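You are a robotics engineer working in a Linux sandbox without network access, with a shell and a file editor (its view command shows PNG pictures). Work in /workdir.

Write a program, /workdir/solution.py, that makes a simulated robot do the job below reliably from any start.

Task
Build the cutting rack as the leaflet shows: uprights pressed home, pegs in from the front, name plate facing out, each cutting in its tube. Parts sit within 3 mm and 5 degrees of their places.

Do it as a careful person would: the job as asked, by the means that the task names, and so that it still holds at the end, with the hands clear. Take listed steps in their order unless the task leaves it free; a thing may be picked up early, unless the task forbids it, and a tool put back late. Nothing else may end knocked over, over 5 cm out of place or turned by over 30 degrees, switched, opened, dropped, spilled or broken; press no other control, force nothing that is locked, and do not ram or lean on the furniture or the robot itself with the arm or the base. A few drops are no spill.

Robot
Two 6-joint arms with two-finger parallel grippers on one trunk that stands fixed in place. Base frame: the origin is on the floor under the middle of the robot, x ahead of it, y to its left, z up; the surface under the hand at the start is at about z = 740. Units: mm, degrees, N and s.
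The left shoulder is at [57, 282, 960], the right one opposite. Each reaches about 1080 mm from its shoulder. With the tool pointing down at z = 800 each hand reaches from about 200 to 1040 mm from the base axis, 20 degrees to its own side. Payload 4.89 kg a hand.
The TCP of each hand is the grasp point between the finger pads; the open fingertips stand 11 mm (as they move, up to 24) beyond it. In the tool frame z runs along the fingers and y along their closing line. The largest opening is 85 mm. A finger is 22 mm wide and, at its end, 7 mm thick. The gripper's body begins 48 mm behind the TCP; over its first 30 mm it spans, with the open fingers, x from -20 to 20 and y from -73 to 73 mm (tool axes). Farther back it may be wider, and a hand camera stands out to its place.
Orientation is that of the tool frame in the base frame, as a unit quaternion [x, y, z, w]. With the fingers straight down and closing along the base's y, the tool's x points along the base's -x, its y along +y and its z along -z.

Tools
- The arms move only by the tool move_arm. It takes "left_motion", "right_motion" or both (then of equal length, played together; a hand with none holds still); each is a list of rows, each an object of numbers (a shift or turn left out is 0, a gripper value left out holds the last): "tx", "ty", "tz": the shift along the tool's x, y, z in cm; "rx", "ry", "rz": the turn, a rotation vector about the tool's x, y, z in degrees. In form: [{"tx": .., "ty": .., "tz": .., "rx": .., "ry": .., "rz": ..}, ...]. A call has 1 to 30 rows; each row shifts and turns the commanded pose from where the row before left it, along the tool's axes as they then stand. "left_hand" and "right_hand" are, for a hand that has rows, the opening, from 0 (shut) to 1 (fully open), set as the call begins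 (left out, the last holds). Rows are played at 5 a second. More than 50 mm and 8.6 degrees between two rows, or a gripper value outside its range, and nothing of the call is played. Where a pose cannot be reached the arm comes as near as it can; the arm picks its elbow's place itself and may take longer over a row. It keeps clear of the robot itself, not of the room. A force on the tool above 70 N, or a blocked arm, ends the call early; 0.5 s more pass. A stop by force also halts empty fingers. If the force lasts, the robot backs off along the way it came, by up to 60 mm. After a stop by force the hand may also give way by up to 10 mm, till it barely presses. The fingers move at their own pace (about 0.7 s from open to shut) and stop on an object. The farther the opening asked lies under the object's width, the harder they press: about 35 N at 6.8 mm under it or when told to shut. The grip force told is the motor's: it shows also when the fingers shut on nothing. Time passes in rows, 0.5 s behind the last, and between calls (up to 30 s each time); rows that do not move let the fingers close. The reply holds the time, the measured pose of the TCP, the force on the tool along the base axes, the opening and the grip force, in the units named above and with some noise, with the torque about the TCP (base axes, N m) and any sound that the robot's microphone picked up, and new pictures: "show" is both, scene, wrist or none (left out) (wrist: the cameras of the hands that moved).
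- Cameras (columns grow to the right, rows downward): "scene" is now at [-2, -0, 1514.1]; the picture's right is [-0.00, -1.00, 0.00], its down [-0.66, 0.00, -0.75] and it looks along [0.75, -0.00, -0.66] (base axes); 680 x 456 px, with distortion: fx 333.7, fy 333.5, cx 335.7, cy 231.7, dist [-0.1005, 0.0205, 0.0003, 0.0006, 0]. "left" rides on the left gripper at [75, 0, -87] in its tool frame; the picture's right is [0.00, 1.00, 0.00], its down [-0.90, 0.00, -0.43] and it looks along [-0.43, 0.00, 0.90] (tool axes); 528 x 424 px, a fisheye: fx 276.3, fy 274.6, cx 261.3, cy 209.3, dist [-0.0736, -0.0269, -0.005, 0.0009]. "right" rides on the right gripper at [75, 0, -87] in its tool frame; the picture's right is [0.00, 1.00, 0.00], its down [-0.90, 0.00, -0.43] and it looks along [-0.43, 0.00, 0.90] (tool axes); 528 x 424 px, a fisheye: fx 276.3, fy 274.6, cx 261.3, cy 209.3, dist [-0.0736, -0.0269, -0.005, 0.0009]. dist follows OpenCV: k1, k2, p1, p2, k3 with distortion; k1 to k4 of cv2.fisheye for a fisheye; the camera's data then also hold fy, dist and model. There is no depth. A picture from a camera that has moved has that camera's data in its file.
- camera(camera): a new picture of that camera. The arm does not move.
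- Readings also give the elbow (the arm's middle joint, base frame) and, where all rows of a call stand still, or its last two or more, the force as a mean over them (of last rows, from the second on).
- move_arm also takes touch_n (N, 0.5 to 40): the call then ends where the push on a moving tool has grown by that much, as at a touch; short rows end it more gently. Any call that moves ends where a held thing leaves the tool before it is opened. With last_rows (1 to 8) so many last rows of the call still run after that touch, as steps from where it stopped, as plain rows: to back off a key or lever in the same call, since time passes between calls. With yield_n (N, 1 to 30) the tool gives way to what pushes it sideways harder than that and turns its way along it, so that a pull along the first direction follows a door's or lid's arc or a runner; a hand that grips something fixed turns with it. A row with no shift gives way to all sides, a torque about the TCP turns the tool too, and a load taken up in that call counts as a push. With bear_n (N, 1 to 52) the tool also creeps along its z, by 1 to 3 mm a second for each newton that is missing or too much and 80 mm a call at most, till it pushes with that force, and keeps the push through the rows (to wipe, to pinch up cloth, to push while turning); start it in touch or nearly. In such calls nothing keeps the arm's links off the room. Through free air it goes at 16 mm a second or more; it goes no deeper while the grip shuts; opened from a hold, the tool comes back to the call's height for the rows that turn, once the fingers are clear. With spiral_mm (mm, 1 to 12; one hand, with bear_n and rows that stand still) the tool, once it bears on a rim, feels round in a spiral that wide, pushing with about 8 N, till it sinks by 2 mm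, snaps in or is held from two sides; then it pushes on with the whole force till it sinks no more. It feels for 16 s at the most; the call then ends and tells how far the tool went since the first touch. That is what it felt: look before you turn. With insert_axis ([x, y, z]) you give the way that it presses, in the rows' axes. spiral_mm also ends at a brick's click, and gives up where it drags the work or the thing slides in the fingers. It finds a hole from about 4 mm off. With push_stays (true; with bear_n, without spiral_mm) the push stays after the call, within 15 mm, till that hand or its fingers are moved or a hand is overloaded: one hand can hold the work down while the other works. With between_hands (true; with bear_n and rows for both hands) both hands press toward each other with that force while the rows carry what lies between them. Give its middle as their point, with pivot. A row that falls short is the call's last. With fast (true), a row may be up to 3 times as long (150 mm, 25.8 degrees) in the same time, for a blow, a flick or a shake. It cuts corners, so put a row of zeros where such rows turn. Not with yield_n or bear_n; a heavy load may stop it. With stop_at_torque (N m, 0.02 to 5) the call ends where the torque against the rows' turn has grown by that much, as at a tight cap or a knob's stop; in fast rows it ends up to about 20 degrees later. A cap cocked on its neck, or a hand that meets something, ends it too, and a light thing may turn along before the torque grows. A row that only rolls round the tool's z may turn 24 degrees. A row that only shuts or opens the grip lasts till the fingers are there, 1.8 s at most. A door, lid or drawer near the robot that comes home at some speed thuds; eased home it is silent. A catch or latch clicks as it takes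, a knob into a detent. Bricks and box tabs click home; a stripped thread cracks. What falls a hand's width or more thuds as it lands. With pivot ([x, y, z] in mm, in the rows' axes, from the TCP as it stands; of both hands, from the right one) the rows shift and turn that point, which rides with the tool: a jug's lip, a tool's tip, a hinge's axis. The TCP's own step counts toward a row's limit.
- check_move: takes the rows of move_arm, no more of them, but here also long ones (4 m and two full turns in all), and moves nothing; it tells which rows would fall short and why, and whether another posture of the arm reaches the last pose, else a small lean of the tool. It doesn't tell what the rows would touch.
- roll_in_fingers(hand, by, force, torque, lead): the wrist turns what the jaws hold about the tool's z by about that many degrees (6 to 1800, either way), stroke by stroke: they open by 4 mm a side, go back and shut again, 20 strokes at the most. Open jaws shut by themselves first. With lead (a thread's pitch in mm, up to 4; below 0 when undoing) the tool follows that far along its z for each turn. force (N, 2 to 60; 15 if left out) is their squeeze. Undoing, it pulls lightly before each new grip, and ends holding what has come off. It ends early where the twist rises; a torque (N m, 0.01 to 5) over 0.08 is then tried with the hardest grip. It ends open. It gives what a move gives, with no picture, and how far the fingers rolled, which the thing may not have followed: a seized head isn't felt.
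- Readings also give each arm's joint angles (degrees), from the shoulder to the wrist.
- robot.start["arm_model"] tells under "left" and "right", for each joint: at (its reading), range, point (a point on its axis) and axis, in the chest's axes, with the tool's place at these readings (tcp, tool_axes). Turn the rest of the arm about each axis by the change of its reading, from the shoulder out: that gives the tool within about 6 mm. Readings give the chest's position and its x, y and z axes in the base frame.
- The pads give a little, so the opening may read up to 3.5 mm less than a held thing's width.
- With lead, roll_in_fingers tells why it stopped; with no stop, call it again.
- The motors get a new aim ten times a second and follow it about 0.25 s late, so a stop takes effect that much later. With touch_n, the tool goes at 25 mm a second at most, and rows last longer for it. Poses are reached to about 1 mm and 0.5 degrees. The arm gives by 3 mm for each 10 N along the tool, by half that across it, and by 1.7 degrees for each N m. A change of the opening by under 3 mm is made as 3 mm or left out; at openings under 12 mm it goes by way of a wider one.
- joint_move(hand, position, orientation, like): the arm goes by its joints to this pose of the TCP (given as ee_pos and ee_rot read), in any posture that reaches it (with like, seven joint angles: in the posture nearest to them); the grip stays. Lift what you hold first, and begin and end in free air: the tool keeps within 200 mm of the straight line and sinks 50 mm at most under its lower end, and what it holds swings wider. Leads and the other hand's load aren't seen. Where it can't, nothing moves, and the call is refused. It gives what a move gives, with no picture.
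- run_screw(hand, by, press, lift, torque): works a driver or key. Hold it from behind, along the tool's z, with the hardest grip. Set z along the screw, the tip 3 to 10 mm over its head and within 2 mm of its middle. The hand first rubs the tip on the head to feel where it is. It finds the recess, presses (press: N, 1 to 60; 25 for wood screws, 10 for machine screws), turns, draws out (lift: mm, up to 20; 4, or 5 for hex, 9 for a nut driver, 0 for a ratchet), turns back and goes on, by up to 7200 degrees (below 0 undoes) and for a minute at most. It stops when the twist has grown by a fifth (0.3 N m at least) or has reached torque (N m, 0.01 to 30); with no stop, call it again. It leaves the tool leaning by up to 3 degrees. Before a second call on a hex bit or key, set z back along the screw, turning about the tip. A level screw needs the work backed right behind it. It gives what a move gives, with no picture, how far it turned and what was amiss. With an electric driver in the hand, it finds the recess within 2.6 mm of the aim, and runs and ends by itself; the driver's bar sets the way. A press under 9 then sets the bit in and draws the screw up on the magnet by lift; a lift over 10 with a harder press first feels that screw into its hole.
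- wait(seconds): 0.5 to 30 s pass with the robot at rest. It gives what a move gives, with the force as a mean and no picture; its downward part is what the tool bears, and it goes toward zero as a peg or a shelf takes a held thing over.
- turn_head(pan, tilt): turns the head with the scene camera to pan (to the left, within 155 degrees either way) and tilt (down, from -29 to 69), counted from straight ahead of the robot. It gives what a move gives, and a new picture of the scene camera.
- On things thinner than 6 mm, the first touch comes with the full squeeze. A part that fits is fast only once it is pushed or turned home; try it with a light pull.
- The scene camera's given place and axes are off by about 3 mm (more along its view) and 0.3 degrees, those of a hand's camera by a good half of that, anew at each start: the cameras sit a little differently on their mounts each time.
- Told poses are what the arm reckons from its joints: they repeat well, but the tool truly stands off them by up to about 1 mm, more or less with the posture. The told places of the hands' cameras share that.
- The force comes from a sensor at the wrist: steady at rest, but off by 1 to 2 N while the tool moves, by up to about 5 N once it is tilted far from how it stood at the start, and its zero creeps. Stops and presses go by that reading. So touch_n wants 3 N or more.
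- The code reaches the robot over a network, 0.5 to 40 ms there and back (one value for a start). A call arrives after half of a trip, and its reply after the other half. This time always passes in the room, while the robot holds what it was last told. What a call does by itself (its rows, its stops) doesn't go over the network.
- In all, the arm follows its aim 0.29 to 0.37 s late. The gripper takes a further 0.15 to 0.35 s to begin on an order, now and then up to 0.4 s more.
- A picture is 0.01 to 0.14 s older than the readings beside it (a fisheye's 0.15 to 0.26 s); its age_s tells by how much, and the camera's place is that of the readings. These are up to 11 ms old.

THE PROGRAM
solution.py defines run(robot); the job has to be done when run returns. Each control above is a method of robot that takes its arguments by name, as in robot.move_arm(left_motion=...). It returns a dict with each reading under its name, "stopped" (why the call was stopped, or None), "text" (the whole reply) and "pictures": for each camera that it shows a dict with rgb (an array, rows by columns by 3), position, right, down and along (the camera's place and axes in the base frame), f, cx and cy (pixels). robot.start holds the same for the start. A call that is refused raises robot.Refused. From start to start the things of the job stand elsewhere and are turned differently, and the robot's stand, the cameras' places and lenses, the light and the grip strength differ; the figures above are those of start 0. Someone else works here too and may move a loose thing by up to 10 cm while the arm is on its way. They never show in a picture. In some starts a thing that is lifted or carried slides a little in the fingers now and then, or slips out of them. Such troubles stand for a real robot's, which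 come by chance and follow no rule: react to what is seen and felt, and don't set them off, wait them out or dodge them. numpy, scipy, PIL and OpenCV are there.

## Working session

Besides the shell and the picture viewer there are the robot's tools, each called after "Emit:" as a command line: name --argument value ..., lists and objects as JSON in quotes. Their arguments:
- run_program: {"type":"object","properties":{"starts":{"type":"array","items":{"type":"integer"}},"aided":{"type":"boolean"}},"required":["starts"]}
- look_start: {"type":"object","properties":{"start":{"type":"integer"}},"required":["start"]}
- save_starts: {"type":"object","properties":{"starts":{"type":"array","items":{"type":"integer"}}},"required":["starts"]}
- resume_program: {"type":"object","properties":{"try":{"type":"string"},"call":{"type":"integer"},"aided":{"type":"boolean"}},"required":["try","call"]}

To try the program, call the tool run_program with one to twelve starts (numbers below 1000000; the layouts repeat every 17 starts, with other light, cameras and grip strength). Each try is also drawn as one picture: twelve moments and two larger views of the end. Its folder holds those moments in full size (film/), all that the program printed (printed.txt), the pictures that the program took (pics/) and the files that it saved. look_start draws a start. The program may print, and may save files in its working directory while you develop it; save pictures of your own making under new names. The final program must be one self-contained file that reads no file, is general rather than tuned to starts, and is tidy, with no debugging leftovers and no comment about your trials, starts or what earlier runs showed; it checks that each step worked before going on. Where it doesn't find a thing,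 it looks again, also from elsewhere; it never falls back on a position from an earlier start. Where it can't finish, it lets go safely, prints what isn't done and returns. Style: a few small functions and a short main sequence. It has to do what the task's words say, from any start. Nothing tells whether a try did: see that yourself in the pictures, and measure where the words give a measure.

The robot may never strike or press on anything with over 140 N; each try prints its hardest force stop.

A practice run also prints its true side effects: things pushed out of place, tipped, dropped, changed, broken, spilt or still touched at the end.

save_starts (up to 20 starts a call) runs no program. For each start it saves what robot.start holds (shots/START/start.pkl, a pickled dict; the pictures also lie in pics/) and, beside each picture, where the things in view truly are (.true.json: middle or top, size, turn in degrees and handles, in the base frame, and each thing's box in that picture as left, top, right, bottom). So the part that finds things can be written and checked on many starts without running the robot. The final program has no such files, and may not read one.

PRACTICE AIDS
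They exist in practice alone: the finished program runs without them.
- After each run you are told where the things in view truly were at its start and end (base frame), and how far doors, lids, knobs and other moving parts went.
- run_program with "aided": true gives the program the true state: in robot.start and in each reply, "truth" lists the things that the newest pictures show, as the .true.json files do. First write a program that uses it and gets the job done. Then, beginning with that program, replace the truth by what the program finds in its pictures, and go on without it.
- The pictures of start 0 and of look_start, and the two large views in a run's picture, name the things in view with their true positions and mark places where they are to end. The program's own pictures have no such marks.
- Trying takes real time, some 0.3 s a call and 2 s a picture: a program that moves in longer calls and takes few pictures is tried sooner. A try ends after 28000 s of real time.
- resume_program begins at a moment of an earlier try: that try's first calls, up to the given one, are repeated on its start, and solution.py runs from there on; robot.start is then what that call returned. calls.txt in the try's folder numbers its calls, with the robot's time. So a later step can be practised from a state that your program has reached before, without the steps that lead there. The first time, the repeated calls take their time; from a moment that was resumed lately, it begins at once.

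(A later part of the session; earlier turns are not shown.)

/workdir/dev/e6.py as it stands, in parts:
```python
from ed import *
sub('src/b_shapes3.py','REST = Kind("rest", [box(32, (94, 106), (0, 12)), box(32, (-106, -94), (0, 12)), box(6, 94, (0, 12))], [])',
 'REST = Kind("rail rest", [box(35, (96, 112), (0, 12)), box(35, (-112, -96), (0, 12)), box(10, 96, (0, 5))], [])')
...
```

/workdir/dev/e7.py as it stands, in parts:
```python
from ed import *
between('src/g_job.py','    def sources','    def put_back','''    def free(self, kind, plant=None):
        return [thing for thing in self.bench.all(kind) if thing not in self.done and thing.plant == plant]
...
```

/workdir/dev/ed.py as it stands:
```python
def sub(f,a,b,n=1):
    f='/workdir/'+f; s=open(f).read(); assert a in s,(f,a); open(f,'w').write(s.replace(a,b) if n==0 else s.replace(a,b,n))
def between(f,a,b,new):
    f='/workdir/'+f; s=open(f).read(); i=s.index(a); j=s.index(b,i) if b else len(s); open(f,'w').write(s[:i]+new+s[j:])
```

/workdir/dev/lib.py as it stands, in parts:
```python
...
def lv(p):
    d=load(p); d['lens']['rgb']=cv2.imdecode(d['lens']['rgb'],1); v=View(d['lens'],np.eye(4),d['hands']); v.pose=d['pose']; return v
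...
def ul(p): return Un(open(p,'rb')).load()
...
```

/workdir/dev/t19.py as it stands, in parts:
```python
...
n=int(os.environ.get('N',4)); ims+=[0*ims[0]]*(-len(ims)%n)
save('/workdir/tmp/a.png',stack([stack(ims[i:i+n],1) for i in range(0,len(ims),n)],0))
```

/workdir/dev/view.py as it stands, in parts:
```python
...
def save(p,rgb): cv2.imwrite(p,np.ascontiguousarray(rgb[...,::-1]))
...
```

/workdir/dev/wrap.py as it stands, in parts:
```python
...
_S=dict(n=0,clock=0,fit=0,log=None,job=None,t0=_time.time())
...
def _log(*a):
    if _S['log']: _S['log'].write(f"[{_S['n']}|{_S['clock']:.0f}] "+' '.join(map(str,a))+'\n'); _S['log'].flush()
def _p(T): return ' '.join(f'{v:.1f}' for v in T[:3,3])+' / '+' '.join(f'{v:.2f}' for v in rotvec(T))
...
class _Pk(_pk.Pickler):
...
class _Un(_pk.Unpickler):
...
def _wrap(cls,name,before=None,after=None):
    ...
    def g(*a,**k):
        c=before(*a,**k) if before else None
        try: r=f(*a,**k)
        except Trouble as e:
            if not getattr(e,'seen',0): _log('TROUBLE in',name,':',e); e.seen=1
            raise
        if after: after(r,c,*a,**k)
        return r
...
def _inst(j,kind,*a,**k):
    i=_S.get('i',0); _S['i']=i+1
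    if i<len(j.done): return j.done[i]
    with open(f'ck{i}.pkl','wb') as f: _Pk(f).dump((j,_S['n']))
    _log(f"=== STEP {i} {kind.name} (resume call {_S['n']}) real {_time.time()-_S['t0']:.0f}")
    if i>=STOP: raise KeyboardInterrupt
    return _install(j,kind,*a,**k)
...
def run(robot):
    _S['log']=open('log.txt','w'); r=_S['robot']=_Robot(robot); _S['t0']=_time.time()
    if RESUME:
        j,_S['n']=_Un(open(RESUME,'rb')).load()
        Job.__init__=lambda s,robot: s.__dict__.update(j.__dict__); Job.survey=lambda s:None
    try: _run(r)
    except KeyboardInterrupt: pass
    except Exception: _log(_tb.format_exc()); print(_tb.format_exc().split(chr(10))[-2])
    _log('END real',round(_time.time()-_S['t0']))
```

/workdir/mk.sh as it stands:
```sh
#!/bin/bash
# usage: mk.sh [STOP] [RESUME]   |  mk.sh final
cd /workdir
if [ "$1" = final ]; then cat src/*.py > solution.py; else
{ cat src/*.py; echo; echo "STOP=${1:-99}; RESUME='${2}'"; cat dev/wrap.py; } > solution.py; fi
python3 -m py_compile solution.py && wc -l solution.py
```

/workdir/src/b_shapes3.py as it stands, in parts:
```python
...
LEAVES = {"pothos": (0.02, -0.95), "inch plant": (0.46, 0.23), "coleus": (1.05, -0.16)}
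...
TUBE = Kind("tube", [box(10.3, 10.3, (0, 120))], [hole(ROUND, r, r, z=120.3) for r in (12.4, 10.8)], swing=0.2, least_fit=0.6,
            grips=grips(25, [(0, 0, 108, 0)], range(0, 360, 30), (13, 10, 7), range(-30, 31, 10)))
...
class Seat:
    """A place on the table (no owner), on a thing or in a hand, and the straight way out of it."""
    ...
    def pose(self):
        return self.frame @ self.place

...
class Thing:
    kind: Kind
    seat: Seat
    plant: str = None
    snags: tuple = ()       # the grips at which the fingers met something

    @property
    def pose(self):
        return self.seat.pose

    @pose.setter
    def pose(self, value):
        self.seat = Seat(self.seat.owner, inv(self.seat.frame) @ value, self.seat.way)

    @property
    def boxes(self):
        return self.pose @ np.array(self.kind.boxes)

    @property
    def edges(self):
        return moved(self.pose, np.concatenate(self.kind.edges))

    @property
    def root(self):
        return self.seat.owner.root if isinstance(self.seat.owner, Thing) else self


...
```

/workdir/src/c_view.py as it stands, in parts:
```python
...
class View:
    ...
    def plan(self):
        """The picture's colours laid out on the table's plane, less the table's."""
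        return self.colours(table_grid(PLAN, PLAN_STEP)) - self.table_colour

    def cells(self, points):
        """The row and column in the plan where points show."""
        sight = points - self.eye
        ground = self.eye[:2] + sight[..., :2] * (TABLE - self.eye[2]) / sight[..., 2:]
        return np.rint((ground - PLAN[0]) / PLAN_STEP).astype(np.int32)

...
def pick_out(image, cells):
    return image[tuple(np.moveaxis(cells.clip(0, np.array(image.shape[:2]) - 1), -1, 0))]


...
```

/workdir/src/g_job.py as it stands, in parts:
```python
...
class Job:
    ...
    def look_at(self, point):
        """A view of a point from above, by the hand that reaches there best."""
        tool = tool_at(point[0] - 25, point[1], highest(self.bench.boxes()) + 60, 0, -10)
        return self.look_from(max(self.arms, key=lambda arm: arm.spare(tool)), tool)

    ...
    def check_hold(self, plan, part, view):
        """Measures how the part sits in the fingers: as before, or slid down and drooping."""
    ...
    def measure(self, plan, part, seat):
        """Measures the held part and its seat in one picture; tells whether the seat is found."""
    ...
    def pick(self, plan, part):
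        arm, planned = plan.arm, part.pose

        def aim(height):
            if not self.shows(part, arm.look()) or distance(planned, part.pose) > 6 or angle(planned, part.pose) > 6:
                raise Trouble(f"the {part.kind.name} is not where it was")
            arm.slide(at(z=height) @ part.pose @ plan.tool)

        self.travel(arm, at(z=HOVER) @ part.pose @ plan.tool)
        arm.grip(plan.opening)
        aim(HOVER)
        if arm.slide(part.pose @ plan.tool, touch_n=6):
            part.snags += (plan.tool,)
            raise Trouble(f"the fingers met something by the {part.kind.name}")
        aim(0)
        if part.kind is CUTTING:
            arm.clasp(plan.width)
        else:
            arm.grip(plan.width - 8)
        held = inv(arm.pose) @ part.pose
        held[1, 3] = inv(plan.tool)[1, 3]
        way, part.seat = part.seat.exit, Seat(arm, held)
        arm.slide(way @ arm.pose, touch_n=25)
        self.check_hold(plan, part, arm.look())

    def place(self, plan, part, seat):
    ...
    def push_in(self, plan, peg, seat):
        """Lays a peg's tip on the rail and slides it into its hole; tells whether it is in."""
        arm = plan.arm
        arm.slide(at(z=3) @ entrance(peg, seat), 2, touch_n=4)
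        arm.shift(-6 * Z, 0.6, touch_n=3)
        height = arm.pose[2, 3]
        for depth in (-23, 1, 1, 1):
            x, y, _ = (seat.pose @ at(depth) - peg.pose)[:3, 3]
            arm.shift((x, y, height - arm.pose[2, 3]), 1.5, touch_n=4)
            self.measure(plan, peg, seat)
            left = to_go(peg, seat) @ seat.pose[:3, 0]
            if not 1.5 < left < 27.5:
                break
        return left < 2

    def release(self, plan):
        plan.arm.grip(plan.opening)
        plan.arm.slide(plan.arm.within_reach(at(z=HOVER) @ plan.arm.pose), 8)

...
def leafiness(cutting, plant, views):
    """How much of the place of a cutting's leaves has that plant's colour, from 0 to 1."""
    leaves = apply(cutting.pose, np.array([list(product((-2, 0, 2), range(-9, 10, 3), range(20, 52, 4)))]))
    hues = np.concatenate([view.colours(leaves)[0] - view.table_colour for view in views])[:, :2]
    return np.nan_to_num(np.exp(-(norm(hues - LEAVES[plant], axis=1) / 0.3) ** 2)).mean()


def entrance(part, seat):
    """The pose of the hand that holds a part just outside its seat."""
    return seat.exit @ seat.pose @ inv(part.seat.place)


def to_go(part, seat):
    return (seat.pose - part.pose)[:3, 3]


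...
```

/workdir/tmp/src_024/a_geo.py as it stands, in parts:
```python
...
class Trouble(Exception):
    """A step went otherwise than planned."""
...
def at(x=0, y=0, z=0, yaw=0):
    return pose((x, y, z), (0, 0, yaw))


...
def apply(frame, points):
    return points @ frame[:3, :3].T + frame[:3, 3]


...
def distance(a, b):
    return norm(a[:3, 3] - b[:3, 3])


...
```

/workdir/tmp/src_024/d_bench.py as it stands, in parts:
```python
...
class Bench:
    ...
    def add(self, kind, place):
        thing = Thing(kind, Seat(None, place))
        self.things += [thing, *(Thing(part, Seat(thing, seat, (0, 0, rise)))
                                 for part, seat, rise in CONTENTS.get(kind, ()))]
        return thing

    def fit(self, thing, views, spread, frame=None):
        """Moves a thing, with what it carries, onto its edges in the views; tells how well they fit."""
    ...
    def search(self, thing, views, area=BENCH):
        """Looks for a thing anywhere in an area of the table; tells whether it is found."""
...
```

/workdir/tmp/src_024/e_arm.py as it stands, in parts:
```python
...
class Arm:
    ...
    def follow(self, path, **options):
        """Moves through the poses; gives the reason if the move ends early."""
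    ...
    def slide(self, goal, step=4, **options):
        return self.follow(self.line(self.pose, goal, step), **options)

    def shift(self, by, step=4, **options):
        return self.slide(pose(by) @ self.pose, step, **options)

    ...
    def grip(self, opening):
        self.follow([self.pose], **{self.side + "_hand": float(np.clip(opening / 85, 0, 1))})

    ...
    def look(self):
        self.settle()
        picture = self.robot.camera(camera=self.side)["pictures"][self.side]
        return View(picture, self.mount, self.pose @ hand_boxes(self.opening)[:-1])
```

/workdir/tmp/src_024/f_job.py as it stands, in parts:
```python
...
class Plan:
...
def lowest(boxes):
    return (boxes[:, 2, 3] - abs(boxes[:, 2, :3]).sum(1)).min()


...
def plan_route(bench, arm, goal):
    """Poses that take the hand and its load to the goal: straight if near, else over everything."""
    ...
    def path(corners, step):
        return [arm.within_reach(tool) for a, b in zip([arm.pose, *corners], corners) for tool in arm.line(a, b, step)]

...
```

```bash
cd /workdir/dev && cat > t20.py <<'E'
from lib import *
import re
res=[]
def old(cutting, plant, views):
    leaves = apply(cutting.pose, np.array(list(product((-2, 0, 2), range(-9, 10, 3), range(20, 52, 4)))))
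    hues = np.concatenate([pick_out(view.plan, view.cells(leaves))[:, :2] for view in views])
    return np.nan_to_num(np.exp(-(norm(hues - LEAVES[plant], axis=1) / 0.3) ** 2)).mean()
for run in sorted(glob.glob('/workdir/runs/024_*')):
    for l in open(run+'/log.txt'):
        m=re.search(r'fit(\d+) v(\d+) cutting sup ([\d.]+)',l)
        if not m: continue
        b,t,vs,sp,fr=ul(f'{run}/f{m[1]}.pkl')
        if t.seat.owner.kind is not TUBE: continue
        v=lv(f'{run}/v{m[2]}.pkl')
        res.append((leafiness(t,t.plant,[v]),old(t,t.plant,[v]),os.path.basename(run),m[2],t.plant,m[3]))
res.sort()
for r in res[:14]: print('new %.2f old %.2f'%r[:2],*r[2:])
print(len(res),np.percentile([r[:2] for r in res],[25,50,90],axis=0))
E
export OMP_NUM_THREADS=1 OPENBLAS_NUM_THREADS=1; python3 t20.py; grep -A14 'PLACE peg' ../runs/024_start21/log.txt | grep -v 'fit.*\(base\|upright\)' | cut -c1-150 | head -20
```

```text
new 0.00 old 0.00 024_start27 644 coleus 0.48
new 0.00 old 0.00 024_start27 639 coleus 0.48
new 0.00 old 0.00 024_start27 636 coleus 0.33
new 0.01 old 0.01 024_start23 736 inch plant 0.15
new 0.04 old 0.04 024_start23 744 inch plant 0.52
new 0.04 old 0.04 024_start23 739 inch plant 0.52
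new 0.05 old 0.05 024_start21 702 inch plant 0.67
new 0.05 old 0.06 024_start27 735 inch plant 0.69
new 0.06 old 0.06 024_start27 586 coleus 0.35
new 0.07 old 0.07 024_start18 582 inch plant 0.69
new 0.07 old 0.07 024_start20 487 coleus 0.63
new 0.07 old 0.08 024_start20 554 pothos 0.56
new 0.08 old 0.07 024_start22 523 inch plant 0.50
new 0.10 old 0.10 024_start21 548 pothos 0.53
96 [[0.15 0.17]
 [0.29 0.29]
 [0.7  0.71]]
[175|304] PLACE peg [776.6 260.5 842.2]
[178|310]   fit77 v178 peg HELD sup 0.84 d -0.0 0.1 -0.0 / -0.00 -0.01 -0.02
[178|310]   fit78 v178 peg HELD sup 0.84 d -0.0 0.1 -0.3 / -0.00 0.20 -0.02
[178|310]   fit79 v178 peg HELD sup 0.82 d -0.0 0.0 0.0 / -0.00 -0.01 -0.00
[179|312]   l move touch_n=4 err [ 0.6 -0.   0.2] 0.3deg F [-0.6, 0.0, 0.0] 19.9 
[180|315]   l move touch_n=3 err [0.1 0.7 2.9] 0.6deg F [-0.6, 0.4, 0.9] 19.9 stopped in row 11 
[181|318]   l move touch_n=4 err [-0.7 -0.7 -0.1] 0.0deg F [-1.4, 0.3, 1.8] 19.9 
[183|319]   fit82 v183 peg HELD sup 0.87 d 0.0 0.2 0.0 / 0.00 0.00 -0.01
[183|319]   fit83 v183 peg HELD sup 0.87 d -0.0 0.2 0.1 / 0.00 0.14 -0.01
[183|319]   fit84 v183 peg HELD sup 0.87 d -0.0 0.0 -0.0 / -0.00 0.14 -0.00
[184|323]   l move touch_n=4 err [-1.4  0.1  0. ] 0.0deg F [-1.3, 0.3, 0.1] 19.9 stopped in row 17 
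--
[203|348] PLACE peg [776.5 -90.4 842.3]
[207|357]   fit99 v207 peg HELD sup 0.88 d 0.0 -0.1 0.0 / -0.00 0.01 0.01
[207|357]   fit100 v207 peg HELD sup 0.85 d -0.0 -0.1 -1.2 / -0.00 2.61 0.01
[207|357]   fit101 v207 peg HELD sup 0.85 d 0.0 -0.0 -0.0 / 0.00 0.16 0.00
[208|359]   l move touch_n=4 err [-0.6  0.  -0.6] 0.3deg F [-0.7, 0.3, 0.1] 19.9 
[209|362]   l move touch_n=3 err [0.1 0.3 3.2] 0.1deg F [-0.4, 0.3, 1.2] 19.9 stopped in row 11 
[210|365]   l move touch_n=4 err [-3.9 -0.4  0. ] 0.7deg F [-0.1, 0.2, 0.0] 19.9 stopped in row 11 
[212|366]   fit104 v212 peg HELD sup 0.71 d -0.0 -0.0 -0.0 / -0.00 0.00 -0.01
```

```bash
cd /workdir/dev && cat > t21.py <<'E'
import sys,glob,re,os
for run in sorted(sum((glob.glob(f'/workdir/runs/{a}*') for a in sys.argv[1:]),[])):
    on=0; out=[]
    for l in open(run+'/log.txt'):
        if 'PLACE peg' in l and ' 84' in l.split('PLACE')[1][-9:]: on=1; out.append('\n   |')
        elif 'PICK' in l or '=== STEP' in l: on=0
        if not on: continue
        m=re.search(r'move touch_n=(\d+) err \[(.*?)\].* F \[(.*?)\] [\d.]+ ?(.*)',l)
        if m:
            e=[float(v) for v in m[2].split()]; F=[float(v) for v in m[3].split(',')]
            out.append({'3':f'T{e[2]:.1f}','25':'BACK'}.get(m[1],f"{-e[0]:.0f}{'*' if m[4] else ''}({F[0]:.0f},{F[1]:.0f},{F[2]:.0f})"))
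        if 'TROUBLE' in l: out.append('TROUBLE')
    print(os.path.basename(run),' '.join(out).replace('\n   ',' '))
E
python3 t21.py 024
```

```text
024_start17 
024_start18  | 0(-1,-0,-1) T2.6 -0(-1,-1,-1) 18*(-0,-1,-0) 1(-4,-0,0)  | 0(-1,-1,-2) T3.2 0(-2,-2,-1) 5*(-1,-2,-2) 5*(-0,-1,-2) 4*(-0,-2,-3) BACK -0(-2,-1,-2) T2.9 -0(-2,-1,0) 9*(-2,-2,-1) 7*(-0,-1,-1) 1(-4,-1,-1)
024_start19  | -0(0,0,0) T2.8 0(-0,-0,-0) -0(0,-0,0)  | 0(-0,-1,0) T3.6 -0(-1,1,-0) 2*(0,1,0)
024_start20  | -0(0,-0,0) T2.3 -1(-0,0,0) 1(-0,0,-0)  | -1(1,1,0) T2.5 1(0,-0,-0) 1*(-0,0,0)
024_start21  | -1(-1,0,0) T2.9 1(-1,0,2) 1*(-1,0,0)  | 1(-1,0,0) T3.2 4*(-0,0,0) 28*(-0,0,1) 11*(-0,0,0) 11*(-1,1,0) BACK -0(-0,-0,-0) T3.1 -0(-1,1,0) 15*(-0,0,-0) 5*(1,1,2) 4*(0,-0,2) BACK -0(0,0,-1) T0.9 3*(-0,0,-0) 17*(1,0,2) 12*(2,-0,2) 13*(0,0,2) BACK TROUBLE 0(-0,0,-0) -0(-0,0,-1) -0(0,0,0)  | 1(-0,0,0) T2.6 0(-0,-0,0) 1*(-2,0,1)
024_start22  | 0(0,0,-0) T3.1 0(-0,-1,0) -1(-1,-0,0)  | -1(0,1,0) T3.7 -1(-2,1,0) 2*(-2,-0,0)
024_start23  | 1(0,-1,0) T2.1 -0(-0,-0,-0) 12*(1,-1,1) 2*(-1,-0,-1)  | 1(0,-0,-1) T2.6 0(-0,-0,-0) 1(-4,0,0)
024_start24  | 1(0,-0,-0) T3.5 1(-0,-0,0) 1*(-1,-1,0)  | 0(0,-0,0) T2.8 -0(-0,-1,-0) 1(-0,-1,0)
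024_start25  | 0(0,0,0) T3.0 0(0,0,-0) 1*(-1,0,-0)  | 1(0,0,1) T3.2 0(-0,0,0) 11*(0,-0,0) 1*(-0,0,1)
024_start27  | -0(-1,-0,-0) T2.9 -0(-1,-1,-1) 1(-2,2,-1)  | -0(-1,0,-1) T2.2 -0(-0,0,-1) 12*(-0,-1,-1) 11*(-1,0,-0) 1*(-2,-1,-1)
024_start29  | 0(-0,0,0) T3.1 0(-1,1,-0) 1*(0,1,0)  | 1(-0,1,0) T2.8 -0(-1,0,2) 8*(1,-1,2) 4*(1,0,2) 1(-1,1,3)
024_start31  | 0(-0,-0,1) T2.9 -0(-0,-1,-0) 14*(0,-1,-0) 1*(-0,-0,1)  | TROUBLE  | -0(0,-1,0) T3.0 -0(-0,-0,0) 21*(-0,-1,0) 2*(1,-1,1)
```

```bash
cd /workdir/dev && python3 - <<'E'
from ed import *
between('src/g_job.py','        height = arm.pose[2, 3]\n','    def release','''        height = arm.pose[2, 3] + 0.3
        for depth in (-23, 1, 1, 1, 1):
            x, y, _ = (seat.pose @ at(depth) - peg.pose)[:3, 3]
            arm.shift((x, y, height - arm.pose[2, 3]), 1.5, touch_n=4)
            self.measure(plan, peg, seat)
            left = to_go(peg, seat) @ seat.pose[:3, 0]
            if not 1.5 < left < 27.5:
                break
            if left < 17:       # let go for a moment, a wedged peg lines up with its hole
                arm.grip(plan.opening)
                arm.grip(plan.width - 8)
            elif depth > 0:     # the head has met the rail's edge
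                height += 0.4
        return left < 2

''')
sub('src/g_job.py','''        way, part.seat = part.seat.exit, Seat(arm, held)
        arm.slide(way @ arm.pose, touch_n=25)
        self.check_hold(plan, part, arm.look())
''','''        origin, floor, part.seat = part.seat, lowest(part.boxes), Seat(arm, held)
        arm.slide(origin.exit @ arm.pose, touch_n=25)
        self.check_hold(plan, part, arm.look())
        if lowest(part.boxes) < floor + 2:
            arm.slide(inv(origin.exit) @ arm.pose, touch_n=4)
            part.seat, part.snags = origin, (*part.snags, plan.tool)
            raise Trouble(f"the {part.kind.name} does not come up with the hand")
''')
sub('src/b_shapes3.py','# the grips at which the fingers met something','# the grips that have failed on it')
E
cd ..; grep 'STEP [456]' runs/024_start21/log.txt runs/024_start18/log.txt runs/024_start27/log.txt; ./mk.sh 6 /workdir/runs/024_start21/ck5.pkl
```

```text
runs/024_start21/log.txt:[162|284] === STEP 4 peg (resume call 162) real 355
runs/024_start21/log.txt:[190|329] === STEP 5 peg (resume call 190) real 415
runs/024_start21/log.txt:[334|546] === STEP 6 name plate (resume call 334) real 720
runs/024_start18/log.txt:[163|294] === STEP 4 peg (resume call 163) real 349
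runs/024_start18/log.txt:[219|395] === STEP 5 peg (resume call 219) real 449
runs/024_start18/log.txt:[272|470] === STEP 6 name plate (resume call 272) real 555
runs/024_start27/log.txt:[161|286] === STEP 4 peg (resume call 161) real 358
runs/024_start27/log.txt:[215|374] === STEP 5 peg (resume call 215) real 455
runs/024_start27/log.txt:[250|426] === STEP 6 name plate (resume call 250) real 523
1251 solution.py
```

Emit:
resume_program --try "024_start21" --call 190

```text
start 21: the program ran to its end; ended at 423 s after 64 calls; force stops 0; side effects: none; picture: runs/025_start21/film.png
truly, at the start (base frame, mm): rack base middle [779.0, 85.0, 756.0], turned -90.0 degrees; locking peg middle [617.0, 441.0, 749.0], turned -91.0 degrees; locking peg middle [606.0, 504.0, 749.0], turned -37.0 degrees; dark rail middle [655.0, 90.0, 756.0], turned -91.0 degrees; green rail middle [882.0, 108.0, 756.0], turned -90.0 degrees; rooting tube middle [629.0, 357.0, 808.0], turned -88.0 degrees; pothos cutting middle [715.0, -334.0, 812.0], turned -58.0 degrees; rooting tube middle [684.0, 359.0, 808.0], turned -88.0 degrees; inch plant cutting middle [832.0, 533.0, 812.0], turned -70.0 degrees; rooting tube middle [739.0, 361.0, 808.0], turned -88.0 degrees; coleus cutting middle [719.0, 493.0, 812.0], turned -70.0 degrees; rooting tube middle [620.0, -164.0, 808.0], turned -91.0 degrees; pothos cutting middle [816.0, -270.0, 812.0], turned -58.0 degrees; rooting tube middle [675.0, -165.0, 808.0], turned -91.0 degrees; inch plant cutting middle [775.0, 513.0, 812.0], turned -70.0 degrees; rooting tube middle [730.0, -166.0, 808.0], turned -91.0 degrees
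truly, at the end (base frame, mm): rack base middle [779.0, 85.0, 756.0], turned -90.0 degrees; locking peg middle [781.0, 260.0, 851.0], turned -90.0 degrees; locking peg middle [782.0, -90.0, 851.0], turned -90.0 degrees; dark rail middle [784.0, 86.0, 793.0], turned -90.0 degrees; green rail middle [785.0, 86.0, 838.0], turned -90.0 degrees; rooting tube middle [629.0, 357.0, 808.0], turned -88.0 degrees; pothos cutting middle [715.0, -334.0, 812.0], turned -58.0 degrees; rooting tube middle [684.0, 359.0, 808.0], turned -88.0 degrees; inch plant cutting middle [832.0, 533.0, 812.0], turned -70.0 degrees; rooting tube middle [739.0, 361.0, 808.0], turned -88.0 degrees; coleus cutting middle [719.0, 493.0, 812.0], turned -70.0 degrees; rooting tube middle [620.0, -164.0, 808.0], turned -91.0 degrees; pothos cutting middle [816.0, -270.0, 812.0], turned -58.0 degrees; rooting tube middle [675.0, -165.0, 808.0], turned -91.0 degrees; inch plant cutting middle [775.0, 513.0, 812.0], turned -70.0 degrees; rooting tube middle [730.0, -166.0, 808.0], turned -91.0 degrees
```

```bash
cd /workdir/dev && python3 t21.py 025; grep -A60 'PLACE peg.* 84' ../runs/025_start21/log.txt | grep -v 'base\|HELD' | cut -c1-130 | tail -22
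```

```text
025_start21  | 0(-1,0,0) T1.9 0(-2,-0,2) 20*(2,-1,2) 20*(1,-0,3) 19*(1,-1,2) 17*(0,-0,2) BACK 0(-0,0,-1) T3.8 1(-1,0,0) 19*(-2,-0,0) 14*(0,-0,1) 2*(-1,1,-1)
[209|362]   l move touch_n=3 err [0.3 0.  1.9] 0.0deg F [-0.7, 0.5, 0.7] 19.9 stopped in row 11 
[210|365]   l move touch_n=4 err [-0.   0.6  0.6] 0.0deg F [-2.3, -0.5, 2.3] 19.9 
[212|366]   fit14 v212 upright sup 0.68 d 0.3 -0.1 0.1 / -0.12 0.48 0.10
[213|368]   l move touch_n=4 err [-20.    0.7   0.6] 0.3deg F [1.5, -1.0, 2.3] 19.9 stopped in row 5 (
[215|369]   fit19 v215 upright sup 0.71 d -0.0 -0.0 0.0 / -0.05 0.20 0.01
[216|370]   l move touch_n=4 err [-19.6   0.1   0.2] 0.0deg F [0.9, -0.5, 2.7] 19.9 stopped in row 4 (
[218|371]   fit24 v218 upright sup 0.68 d 0.0 -0.1 0.0 / -0.25 0.10 0.11
[219|373]   l move touch_n=4 err [-19.1  -0.5  -0.1] 0.1deg F [1.2, -0.6, 2.5] 19.9 stopped in row 4 (
[221|374]   fit29 v221 upright sup 0.80 d 0.1 -0.0 0.0 / 0.07 -0.12 -0.06
[222|376]   l move touch_n=4 err [-17.    0.1  -0.3] 0.2deg F [0.4, -0.3, 2.4] 19.9 stopped in row 4 (
[224|376]   fit34 v224 upright sup 0.86 d -0.0 -0.0 0.0 / 0.07 0.22 0.05
[225|378]   l grip 34.0 -> 34.0 0.1 F [-0.9, 0.2, -0.6] 
[226|380]   l grip 12.0 -> 19.9 36.6 F [-0.4, 0.3, -0.6] 
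[227|382]   l move touch_n=25 err [ 0.8  0.4 -0.1] 0.0deg F [-0.4, 0.4, -0.5] 19.9 
[230|384]   fit39 v230 upright sup 0.70 d -0.2 -0.2 -0.1 / -0.09 -0.51 0.14
[231|387]   l move touch_n=4 err [-0.3  0.2 -0.1] 0.4deg F [-0.5, 0.2, -0.6] 19.9 
[232|389]   l move touch_n=3 err [ 0.9 -0.3  3.8] 0.1deg F [-0.8, 0.2, 0.5] 19.9 stopped in row 10 
[233|392]   l move touch_n=4 err [-0.9  0.4 -0.2] 0.1deg F [-0.9, 0.4, 0.3] 19.9 
[235|393]   fit44 v235 upright sup 0.75 d -0.1 0.2 -0.0 / -0.20 -0.35 -0.09
[236|395]   l move touch_n=4 err [-18.9  -0.2   0.3] 0.2deg F [-1.9, -0.5, 0.3] 19.9 stopped in row 7 (
[238|396]   fit49 v238 upright sup 0.71 d 0.0 0.0 0.0 / 0.06 0.03 -0.03
[239|398]   l move touch_n=4 err [-13.8   0.3  -0.4] 0.0deg F [0.0, -0.5, 0.9] 19.9 stopped in row 6 (
```

```bash
cd /workdir/dev && python3 - <<'E'
from ed import *
between('src/g_job.py','    def push_in','    def release','''    def push_in(self, plan, peg, seat):
        """Slides a peg into its hole, a little high so that its head clears the rail; tells whether it is in."""
        arm = plan.arm
        arm.slide(at(z=0.8) @ entrance(peg, seat), 2, touch_n=4)
        rise = (at(z=0.8) @ entrance(peg, seat) - arm.pose)[2, 3]
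        for depth in (-23, 1, 1, 1, 1):
            x, y, _ = (seat.pose @ at(depth) - peg.pose)[:3, 3]
            arm.shift((x, y, rise), 1.5, touch_n=4)
            self.measure(plan, peg, seat)
            left = to_go(peg, seat) @ seat.pose[:3, 0]
            if not 1.5 < left < 27.5:
                break
            rise = 0.5 if depth > 0 and left > 17 else 0
            if left < 17:   # let go for a moment, a wedged peg lines up with its hole
                arm.grip(plan.opening)
                arm.grip(plan.width - 8)
        return left < 2

''')
E
cat >> wrap.py <<'E'
# ---- injected drops
_travel=Job.travel
def _travel_drop(j,arm,goal):
    load=[t for t in j.bench.things if t.seat.owner is arm]; step=_S.get('i',0)-1
    if not load or step not in DROPS or step in _S.setdefault('dropped',set()): return _travel(j,arm,goal)
    _S['dropped'].add(step); part=load[0]; path=plan_route(j.bench,arm,goal)
    rng=np.random.default_rng(int(abs(arm.robot.start['left_ee_pos'][0])*10+arm.robot.start['pictures']['scene']['rgb'][::9,::9].sum())+step)
    k=int(rng.integers(0,max(1,len(path)-2))); w=arm.opening
    if k: arm.follow(path[:k])
    arm.follow(path[k:k+3],**{arm.side+'_hand':min(1,(w+9)/85)}); arm.grip(max(0,w-8))
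    _log('INJECTED DROP',part.kind.name,k,len(path),_p(part.pose))
    if COLLECT:
        c=part.pose[:3,3]; j.bench.things.remove(part); arm.grip(85)
        vs=[j.look_at(c+np.array((dx,dy,0))) for dx,dy in ((0,0),(0,130),(110,0),(0,-130),(-110,0))]
        with open(f'drop{step}.pkl','wb') as f: _Pk(f).dump((j,part.kind,part.pose,[v.id for v in vs],_S['n']))
        raise _Skip
    raise Trouble('a move ended early: injected drop')
Job.travel=_travel_drop
class _Skip(Exception): pass
_inst2=Job.install
def _inst3(j,kind,*a,**k):
    try: return _inst2(j,kind,*a,**k)
    except _Skip: return None
    except Trouble as e:
        if not DROPS or _S['i']-1 not in (0,4,5): raise
        print('step failed:',e); j.bench.things=[t for t in j.bench.things if t.kind is not kind or t in j.done or distance(t.pose,_S['first'].get(t,at()))<5]
Job.install=_inst3
_wrap(Job,'survey',after=lambda r,c,j:_S.update(first={t:t.pose for t in j.bench.things}))
E
python3 - <<'E'
from ed import *
sub('dev/wrap.py',"    if i<len(j.done): return j.done[i]","    if RESUME and i<_S['skip']: return j.done[i]")
sub('dev/wrap.py',"        j,_S['n']=_Un(open(RESUME,'rb')).load()","        j,_S['n']=_Un(open(RESUME,'rb')).load(); _S['skip']=len(j.done)")
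sub('mk.sh','''RESUME='${2}'";''','''RESUME='${2}'; DROPS=[${DROPS}]; COLLECT=${COLLECT:-0}";''')
E
cd ..; DROPS=0,1 COLLECT=1 ./mk.sh 2
```

```text
1277 solution.py
```

Emit:
run_program --starts '[102,103,104,105,106]'

```text
start 102: the program ran to its end; ended at 181 s after 112 calls; force stops 0; side effects: none; picture: runs/026_start102/film.png
truly, at the start (base frame, mm): rack base middle [846.0, 56.0, 756.0], turned -93.0 degrees; locking peg middle [785.0, 388.0, 749.0], turned -108.0 degrees; locking peg middle [818.0, 463.0, 749.0], turned -63.0 degrees; dark rail middle [720.0, 54.0, 756.0], turned -93.0 degrees; green rail middle [988.0, 46.0, 756.0], turned -90.0 degrees; rooting tube middle [752.0, 315.0, 808.0], turned -90.0 degrees; pothos cutting middle [818.0, -329.0, 812.0], turned -107.0 degrees; rooting tube middle [807.0, 315.0, 808.0], turned -90.0 degrees; inch plant cutting middle [1016.0, 458.0, 812.0], turned -85.0 degrees; rooting tube middle [862.0, 316.0, 808.0], turned -90.0 degrees; coleus cutting middle [897.0, 447.0, 812.0], turned -85.0 degrees; rooting tube middle [745.0, -208.0, 808.0], turned -94.0 degrees; pothos cutting middle [933.0, -364.0, 812.0], turned -107.0 degrees; rooting tube middle [800.0, -212.0, 808.0], turned -94.0 degrees; inch plant cutting middle [956.0, 452.0, 812.0], turned -85.0 degrees; rooting tube middle [854.0, -216.0, 808.0], turned -94.0 degrees
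truly, at the end (base frame, mm): rack base middle [846.0, 56.0, 756.0], turned -93.0 degrees; locking peg middle [785.0, 388.0, 749.0], turned -108.0 degrees; locking peg middle [818.0, 463.0, 749.0], turned -63.0 degrees; dark rail middle [720.0, 54.0, 756.0], turned -93.0 degrees; green rail middle [986.0, 45.0, 756.0], turned -89.0 degrees; rooting tube middle [752.0, 315.0, 808.0], turned -90.0 degrees; pothos cutting middle [818.0, -329.0, 812.0], turned -107.0 degrees; rooting tube middle [807.0, 315.0, 808.0], turned -90.0 degrees; inch plant cutting middle [1016.0, 458.0, 812.0], turned -85.0 degrees; rooting tube middle [862.0, 316.0, 808.0], turned -90.0 degrees; coleus cutting middle [897.0, 447.0, 812.0], turned -85.0 degrees; rooting tube middle [745.0, -208.0, 808.0], turned -94.0 degrees; pothos cutting middle [933.0, -364.0, 812.0], turned -107.0 degrees; rooting tube middle [800.0, -212.0, 808.0], turned -94.0 degrees; inch plant cutting middle [956.0, 452.0, 812.0], turned -85.0 degrees; rooting tube middle [854.0, -216.0, 808.0], turned -94.0 degrees

start 103: the program ran to its end; ended at 173 s after 112 calls; force stops 0; side effects: none; picture: runs/026_start103/film.png
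truly, at the start (base frame, mm): rack base middle [811.0, 62.0, 756.0], turned -95.0 degrees; locking peg middle [744.0, 402.0, 749.0], turned 42.0 degrees; locking peg middle [656.0, 381.0, 749.0], turned -87.0 degrees; dark rail middle [705.0, 62.0, 756.0], turned -90.0 degrees; green rail middle [977.0, 16.0, 756.0], turned -94.0 degrees; rooting tube middle [654.0, 314.0, 808.0], turned -89.0 degrees; pothos cutting middle [751.0, -376.0, 812.0], turned -70.0 degrees; rooting tube middle [709.0, 315.0, 808.0], turned -89.0 degrees; inch plant cutting middle [947.0, 463.0, 812.0], turned -70.0 degrees; rooting tube middle [764.0, 316.0, 808.0], turned -89.0 degrees; coleus cutting middle [834.0, 422.0, 812.0], turned -70.0 degrees; rooting tube middle [663.0, -206.0, 808.0], turned -94.0 degrees; pothos cutting middle [863.0, -334.0, 812.0], turned -70.0 degrees; rooting tube middle [718.0, -210.0, 808.0], turned -94.0 degrees; inch plant cutting middle [890.0, 442.0, 812.0], turned -70.0 degrees; rooting tube middle [773.0, -215.0, 808.0], turned -94.0 degrees
truly, at the end (base frame, mm): rack base middle [811.0, 62.0, 756.0], turned -95.0 degrees; locking peg middle [744.0, 402.0, 749.0], turned 42.0 degrees; locking peg middle [656.0, 381.0, 749.0], turned -87.0 degrees; dark rail middle [705.0, 62.0, 756.0], turned -90.0 degrees; green rail middle [977.0, 16.0, 756.0], turned -94.0 degrees; rooting tube middle [654.0, 314.0, 808.0], turned -89.0 degrees; pothos cutting middle [751.0, -376.0, 812.0], turned -70.0 degrees; rooting tube middle [709.0, 315.0, 808.0], turned -89.0 degrees; inch plant cutting middle [947.0, 463.0, 812.0], turned -70.0 degrees; rooting tube middle [764.0, 316.0, 808.0], turned -89.0 degrees; coleus cutting middle [834.0, 422.0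, 812.0], turned -70.0 degrees; rooting tube middle [663.0, -206.0, 808.0], turned -94.0 degrees; pothos cutting middle [863.0, -334.0, 812.0], turned -70.0 degrees; rooting tube middle [718.0, -210.0, 808.0], turned -94.0 degrees; inch plant cutting middle [890.0, 442.0, 812.0], turned -70.0 degrees; rooting tube middle [772.0, -214.0, 808.0], turned -97.0 degrees

start 104: the program ran to its end; ended at 176 s after 111 calls; force stops 0; side effects: none; picture: runs/026_start104/film.png
truly, at the start (base frame, mm): rack base middle [852.0, 7.0, 756.0], turned -83.0 degrees; locking peg middle [698.0, 351.0, 749.0], turned -116.0 degrees; locking peg middle [806.0, 466.0, 749.0], turned -60.0 degrees; dark rail middle [728.0, 12.0, 756.0], turned -95.0 degrees; green rail middle [992.0, -19.0, 756.0], turned -89.0 degrees; rooting tube middle [708.0, 264.0, 808.0], turned -90.0 degrees; pothos cutting middle [809.0, -419.0, 812.0], turned -83.0 degrees; rooting tube middle [763.0, 264.0, 808.0], turned -90.0 degrees; inch plant cutting middle [979.0, 358.0, 812.0], turned -92.0 degrees; rooting tube middle [818.0, 264.0, 808.0], turned -90.0 degrees; coleus cutting middle [859.0, 362.0, 812.0], turned -92.0 degrees; rooting tube middle [716.0, -268.0, 808.0], turned -92.0 degrees; pothos cutting middle [929.0, -404.0, 812.0], turned -83.0 degrees; rooting tube middle [771.0, -270.0, 808.0], turned -92.0 degrees; inch plant cutting middle [919.0, 360.0, 812.0], turned -92.0 degrees; rooting tube middle [826.0, -272.0, 808.0], turned -92.0 degrees
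truly, at the end (base frame, mm): rack base middle [852.0, 7.0, 756.0], turned -83.0 degrees; locking peg middle [698.0, 351.0, 749.0], turned -116.0 degrees; locking peg middle [806.0, 466.0, 749.0], turned -60.0 degrees; dark rail middle [728.0, 12.0, 756.0], turned -95.0 degrees; green rail middle [992.0, -19.0, 756.0], turned -89.0 degrees; rooting tube middle [708.0, 264.0, 808.0], turned -90.0 degrees; pothos cutting middle [809.0, -419.0, 812.0], turned -83.0 degrees; rooting tube middle [763.0, 264.0, 808.0], turned -90.0 degrees; inch plant cutting middle [979.0, 358.0, 812.0], turned -92.0 degrees; rooting tube middle [818.0, 264.0, 808.0], turned -90.0 degrees; coleus cutting middle [859.0, 362.0, 812.0], turned -92.0 degrees; rooting tube middle [716.0, -268.0, 808.0], turned -92.0 degrees; pothos cutting middle [929.0, -404.0, 812.0], turned -83.0 degrees; rooting tube middle [771.0, -270.0, 808.0], turned -92.0 degrees; inch plant cutting middle [919.0, 360.0, 812.0], turned -92.0 degrees; rooting tube middle [826.0, -272.0, 808.0], turned -92.0 degrees

start 105: the program ran to its end; ended at 177 s after 112 calls; force stops 0; side effects: none; picture: runs/026_start105/film.png
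truly, at the start (base frame, mm): rack base middle [770.0, 10.0, 756.0], turned -93.0 degrees; locking peg middle [605.0, 325.0, 749.0], turned 62.0 degrees; locking peg middle [602.0, 419.0, 749.0], turned -72.0 degrees; dark rail middle [659.0, 10.0, 756.0], turned -89.0 degrees; green rail middle [929.0, -6.0, 756.0], turned -96.0 degrees; rooting tube middle [681.0, 267.0, 808.0], turned -91.0 degrees; pothos cutting middle [820.0, -364.0, 812.0], turned -111.0 degrees; rooting tube middle [736.0, 267.0, 808.0], turned -91.0 degrees; inch plant cutting middle [841.0, 370.0, 812.0], turned -118.0 degrees; rooting tube middle [791.0, 266.0, 808.0], turned -91.0 degrees; coleus cutting middle [735.0, 426.0, 812.0], turned -118.0 degrees; rooting tube middle [616.0, -263.0, 808.0], turned -86.0 degrees; pothos cutting middle [933.0, -406.0, 812.0], turned -111.0 degrees; rooting tube middle [671.0, -259.0, 808.0], turned -86.0 degrees; inch plant cutting middle [788.0, 398.0, 812.0], turned -118.0 degrees; rooting tube middle [726.0, -256.0, 808.0], turned -86.0 degrees
truly, at the end (base frame, mm): rack base middle [770.0, 10.0, 756.0], turned -93.0 degrees; locking peg middle [605.0, 325.0, 749.0], turned 62.0 degrees; locking peg middle [602.0, 419.0, 749.0], turned -72.0 degrees; dark rail middle [659.0, 10.0, 756.0], turned -89.0 degrees; green rail middle [929.0, -6.0, 756.0], turned -96.0 degrees; rooting tube middle [681.0, 267.0, 808.0], turned -91.0 degrees; pothos cutting middle [820.0, -364.0, 812.0], turned -111.0 degrees; rooting tube middle [736.0, 267.0, 808.0], turned -91.0 degrees; inch plant cutting middle [841.0, 370.0, 812.0], turned -118.0 degrees; rooting tube middle [791.0, 266.0, 808.0], turned -91.0 degrees; coleus cutting middle [735.0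, 426.0, 812.0], turned -118.0 degrees; rooting tube middle [616.0, -263.0, 808.0], turned -86.0 degrees; pothos cutting middle [933.0, -406.0, 812.0], turned -111.0 degrees; rooting tube middle [671.0, -259.0, 808.0], turned -86.0 degrees; inch plant cutting middle [788.0, 398.0, 812.0], turned -118.0 degrees; rooting tube middle [726.0, -256.0, 808.0], turned -86.0 degrees

start 106: the program ran to its end; ended at 178 s after 112 calls; force stops 0; side effects: none; picture: runs/026_start106/film.png
truly, at the start (base frame, mm): rack base middle [779.0, 85.0, 756.0], turned -90.0 degrees; locking peg middle [617.0, 441.0, 749.0], turned -91.0 degrees; locking peg middle [606.0, 504.0, 749.0], turned -37.0 degrees; dark rail middle [655.0, 90.0, 756.0], turned -91.0 degrees; green rail middle [882.0, 107.0, 756.0], turned -90.0 degrees; rooting tube middle [629.0, 357.0, 808.0], turned -88.0 degrees; pothos cutting middle [715.0, -334.0, 812.0], turned -58.0 degrees; rooting tube middle [684.0, 359.0, 808.0], turned -88.0 degrees; inch plant cutting middle [832.0, 533.0, 812.0], turned -71.0 degrees; rooting tube middle [739.0, 361.0, 808.0], turned -88.0 degrees; coleus cutting middle [719.0, 493.0, 812.0], turned -71.0 degrees; rooting tube middle [620.0, -164.0, 808.0], turned -91.0 degrees; pothos cutting middle [816.0, -270.0, 812.0], turned -58.0 degrees; rooting tube middle [675.0, -166.0, 808.0], turned -91.0 degrees; inch plant cutting middle [776.0, 513.0, 812.0], turned -71.0 degrees; rooting tube middle [730.0, -167.0, 808.0], turned -91.0 degrees
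truly, at the end (base frame, mm): rack base middle [779.0, 85.0, 756.0], turned -90.0 degrees; locking peg middle [617.0, 441.0, 749.0], turned -91.0 degrees; locking peg middle [606.0, 504.0, 749.0], turned -37.0 degrees; dark rail middle [651.0, 88.0, 756.0], turned -89.0 degrees; green rail middle [882.0, 107.0, 756.0], turned -90.0 degrees; rooting tube middle [629.0, 357.0, 808.0], turned -88.0 degrees; pothos cutting middle [715.0, -334.0, 812.0], turned -58.0 degrees; rooting tube middle [684.0, 359.0, 808.0], turned -88.0 degrees; inch plant cutting middle [832.0, 533.0, 812.0], turned -71.0 degrees; rooting tube middle [739.0, 361.0, 808.0], turned -88.0 degrees; coleus cutting middle [719.0, 493.0, 812.0], turned -71.0 degrees; rooting tube middle [620.0, -164.0, 808.0], turned -91.0 degrees; pothos cutting middle [816.0, -270.0, 812.0], turned -58.0 degrees; rooting tube middle [675.0, -166.0, 808.0], turned -91.0 degrees; inch plant cutting middle [776.0, 513.0, 812.0], turned -71.0 degrees; rooting tube middle [730.0, -167.0, 808.0], turned -91.0 degrees
```

```bash
cd /workdir/dev && grep -h INJECTED ../runs/026_*/log.txt | cut -c1-100; cat > t22.py <<'E'
from lib import *
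# drop overview: top-down mosaic of the first view of each drop
ims=[]
for f in sorted(sum((glob.glob(f'/workdir/runs/{a}*/drop*.pkl') for a in sys.argv[1:]),[])):
    j,kind,T,ids,n=ul(f); v=lv(f'{os.path.dirname(f)}/v{ids[int(os.environ.get("V",0))]}.pkl')
    im=np.ascontiguousarray(v.lens['rgb'][::-1,::-1]); g=(im/255.)**0.7*255; im=cv2.resize(g.astype(np.uint8),None,fx=.72,fy=.72,interpolation=cv2.INTER_AREA)
    cv2.putText(im,f.split('/')[-2][9:]+f[-9:-4],(5,15),0,.5,(255,255,0),1); ims.append(im)
while len(ims)%4: ims.append(0*ims[0])
from PIL import Image
Image.fromarray(np.vstack([np.hstack(ims[i:i+4]) for i in range(0,len(ims),4)])).save('/workdir/tmp/a.png')
E
python3 t22.py 026
```

```text
[63|118] INJECTED DROP upright 11 17 859.1 229.8 811.6 / -0.23 -0.10 -2.83
[96|164] INJECTED DROP upright 6 18 860.4 -138.3 921.4 / -0.04 0.18 -2.72
[63|114] INJECTED DROP upright 7 12 833.6 249.7 793.2 / -0.15 -0.18 -4.83
[96|156] INJECTED DROP upright 1 17 848.9 -220.2 897.1 / -0.21 0.24 -4.73
[63|116] INJECTED DROP upright 9 16 851.0 203.3 794.0 / 0.29 -0.01 5.36
[95|159] INJECTED DROP upright 0 17 900.7 -273.8 872.9 / -0.00 0.08 -2.50
[63|114] INJECTED DROP upright 11 17 784.5 184.9 811.5 / -0.00 -0.22 -2.71
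[96|160] INJECTED DROP upright 8 12 768.5 -172.4 792.5 / -0.09 -0.04 -2.98
[63|116] INJECTED DROP upright 10 13 785.2 260.3 792.3 / 0.03 -0.09 -0.22
[96|161] INJECTED DROP upright 2 12 795.6 -134.5 797.4 / 0.23 0.36 -1.04
```

View /workdir/tmp/a.png

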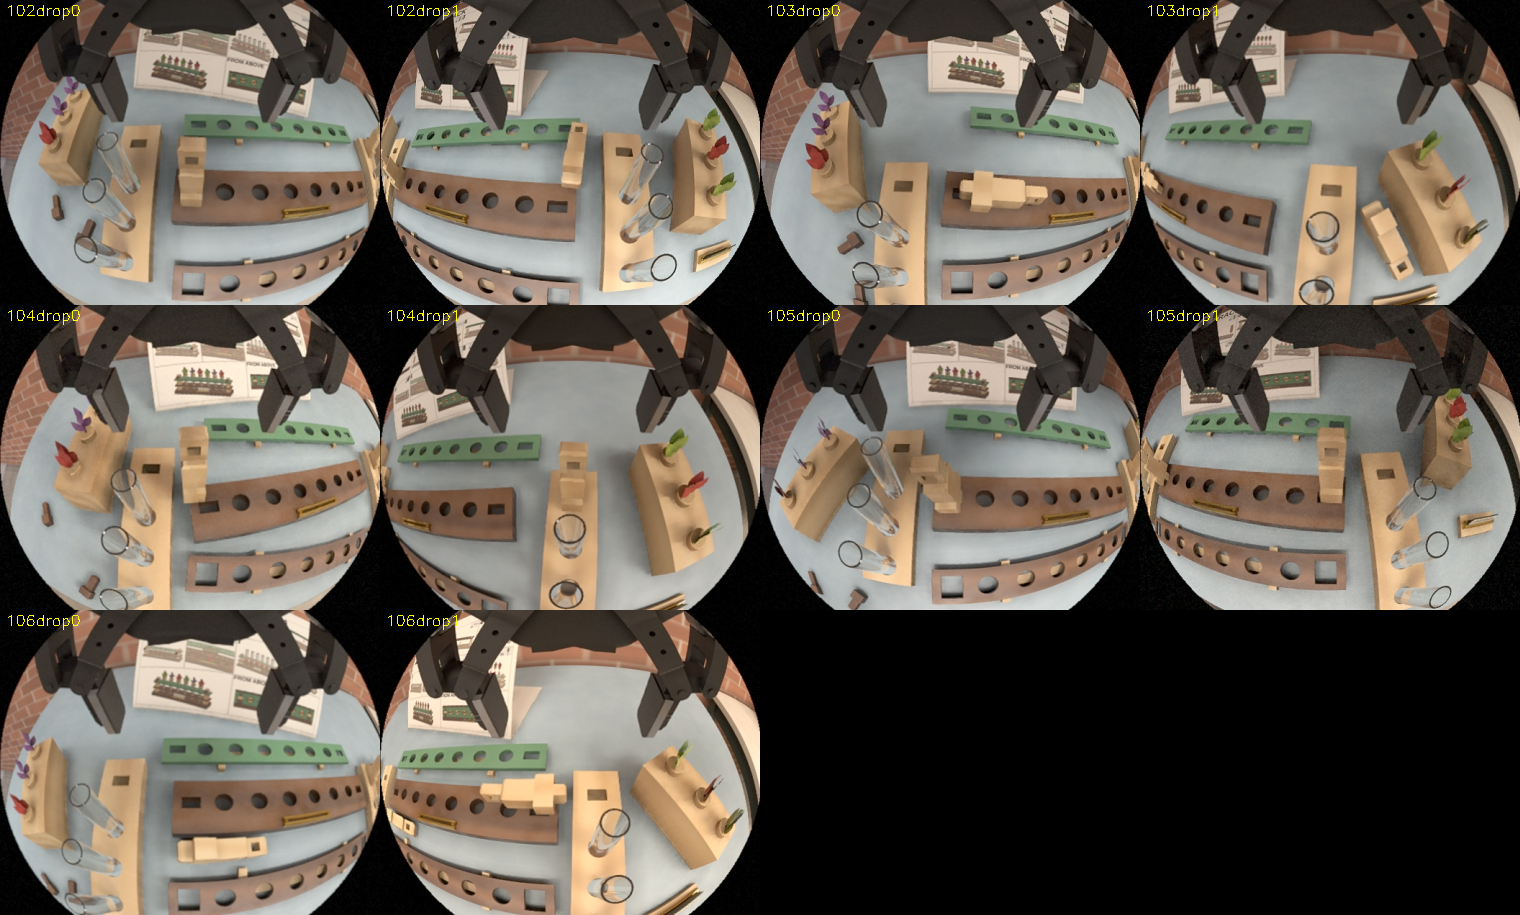

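```bash
cd /workdir && DROPS=2,3 COLLECT=1 ./mk.sh 4
```

```text
1277 solution.py
```

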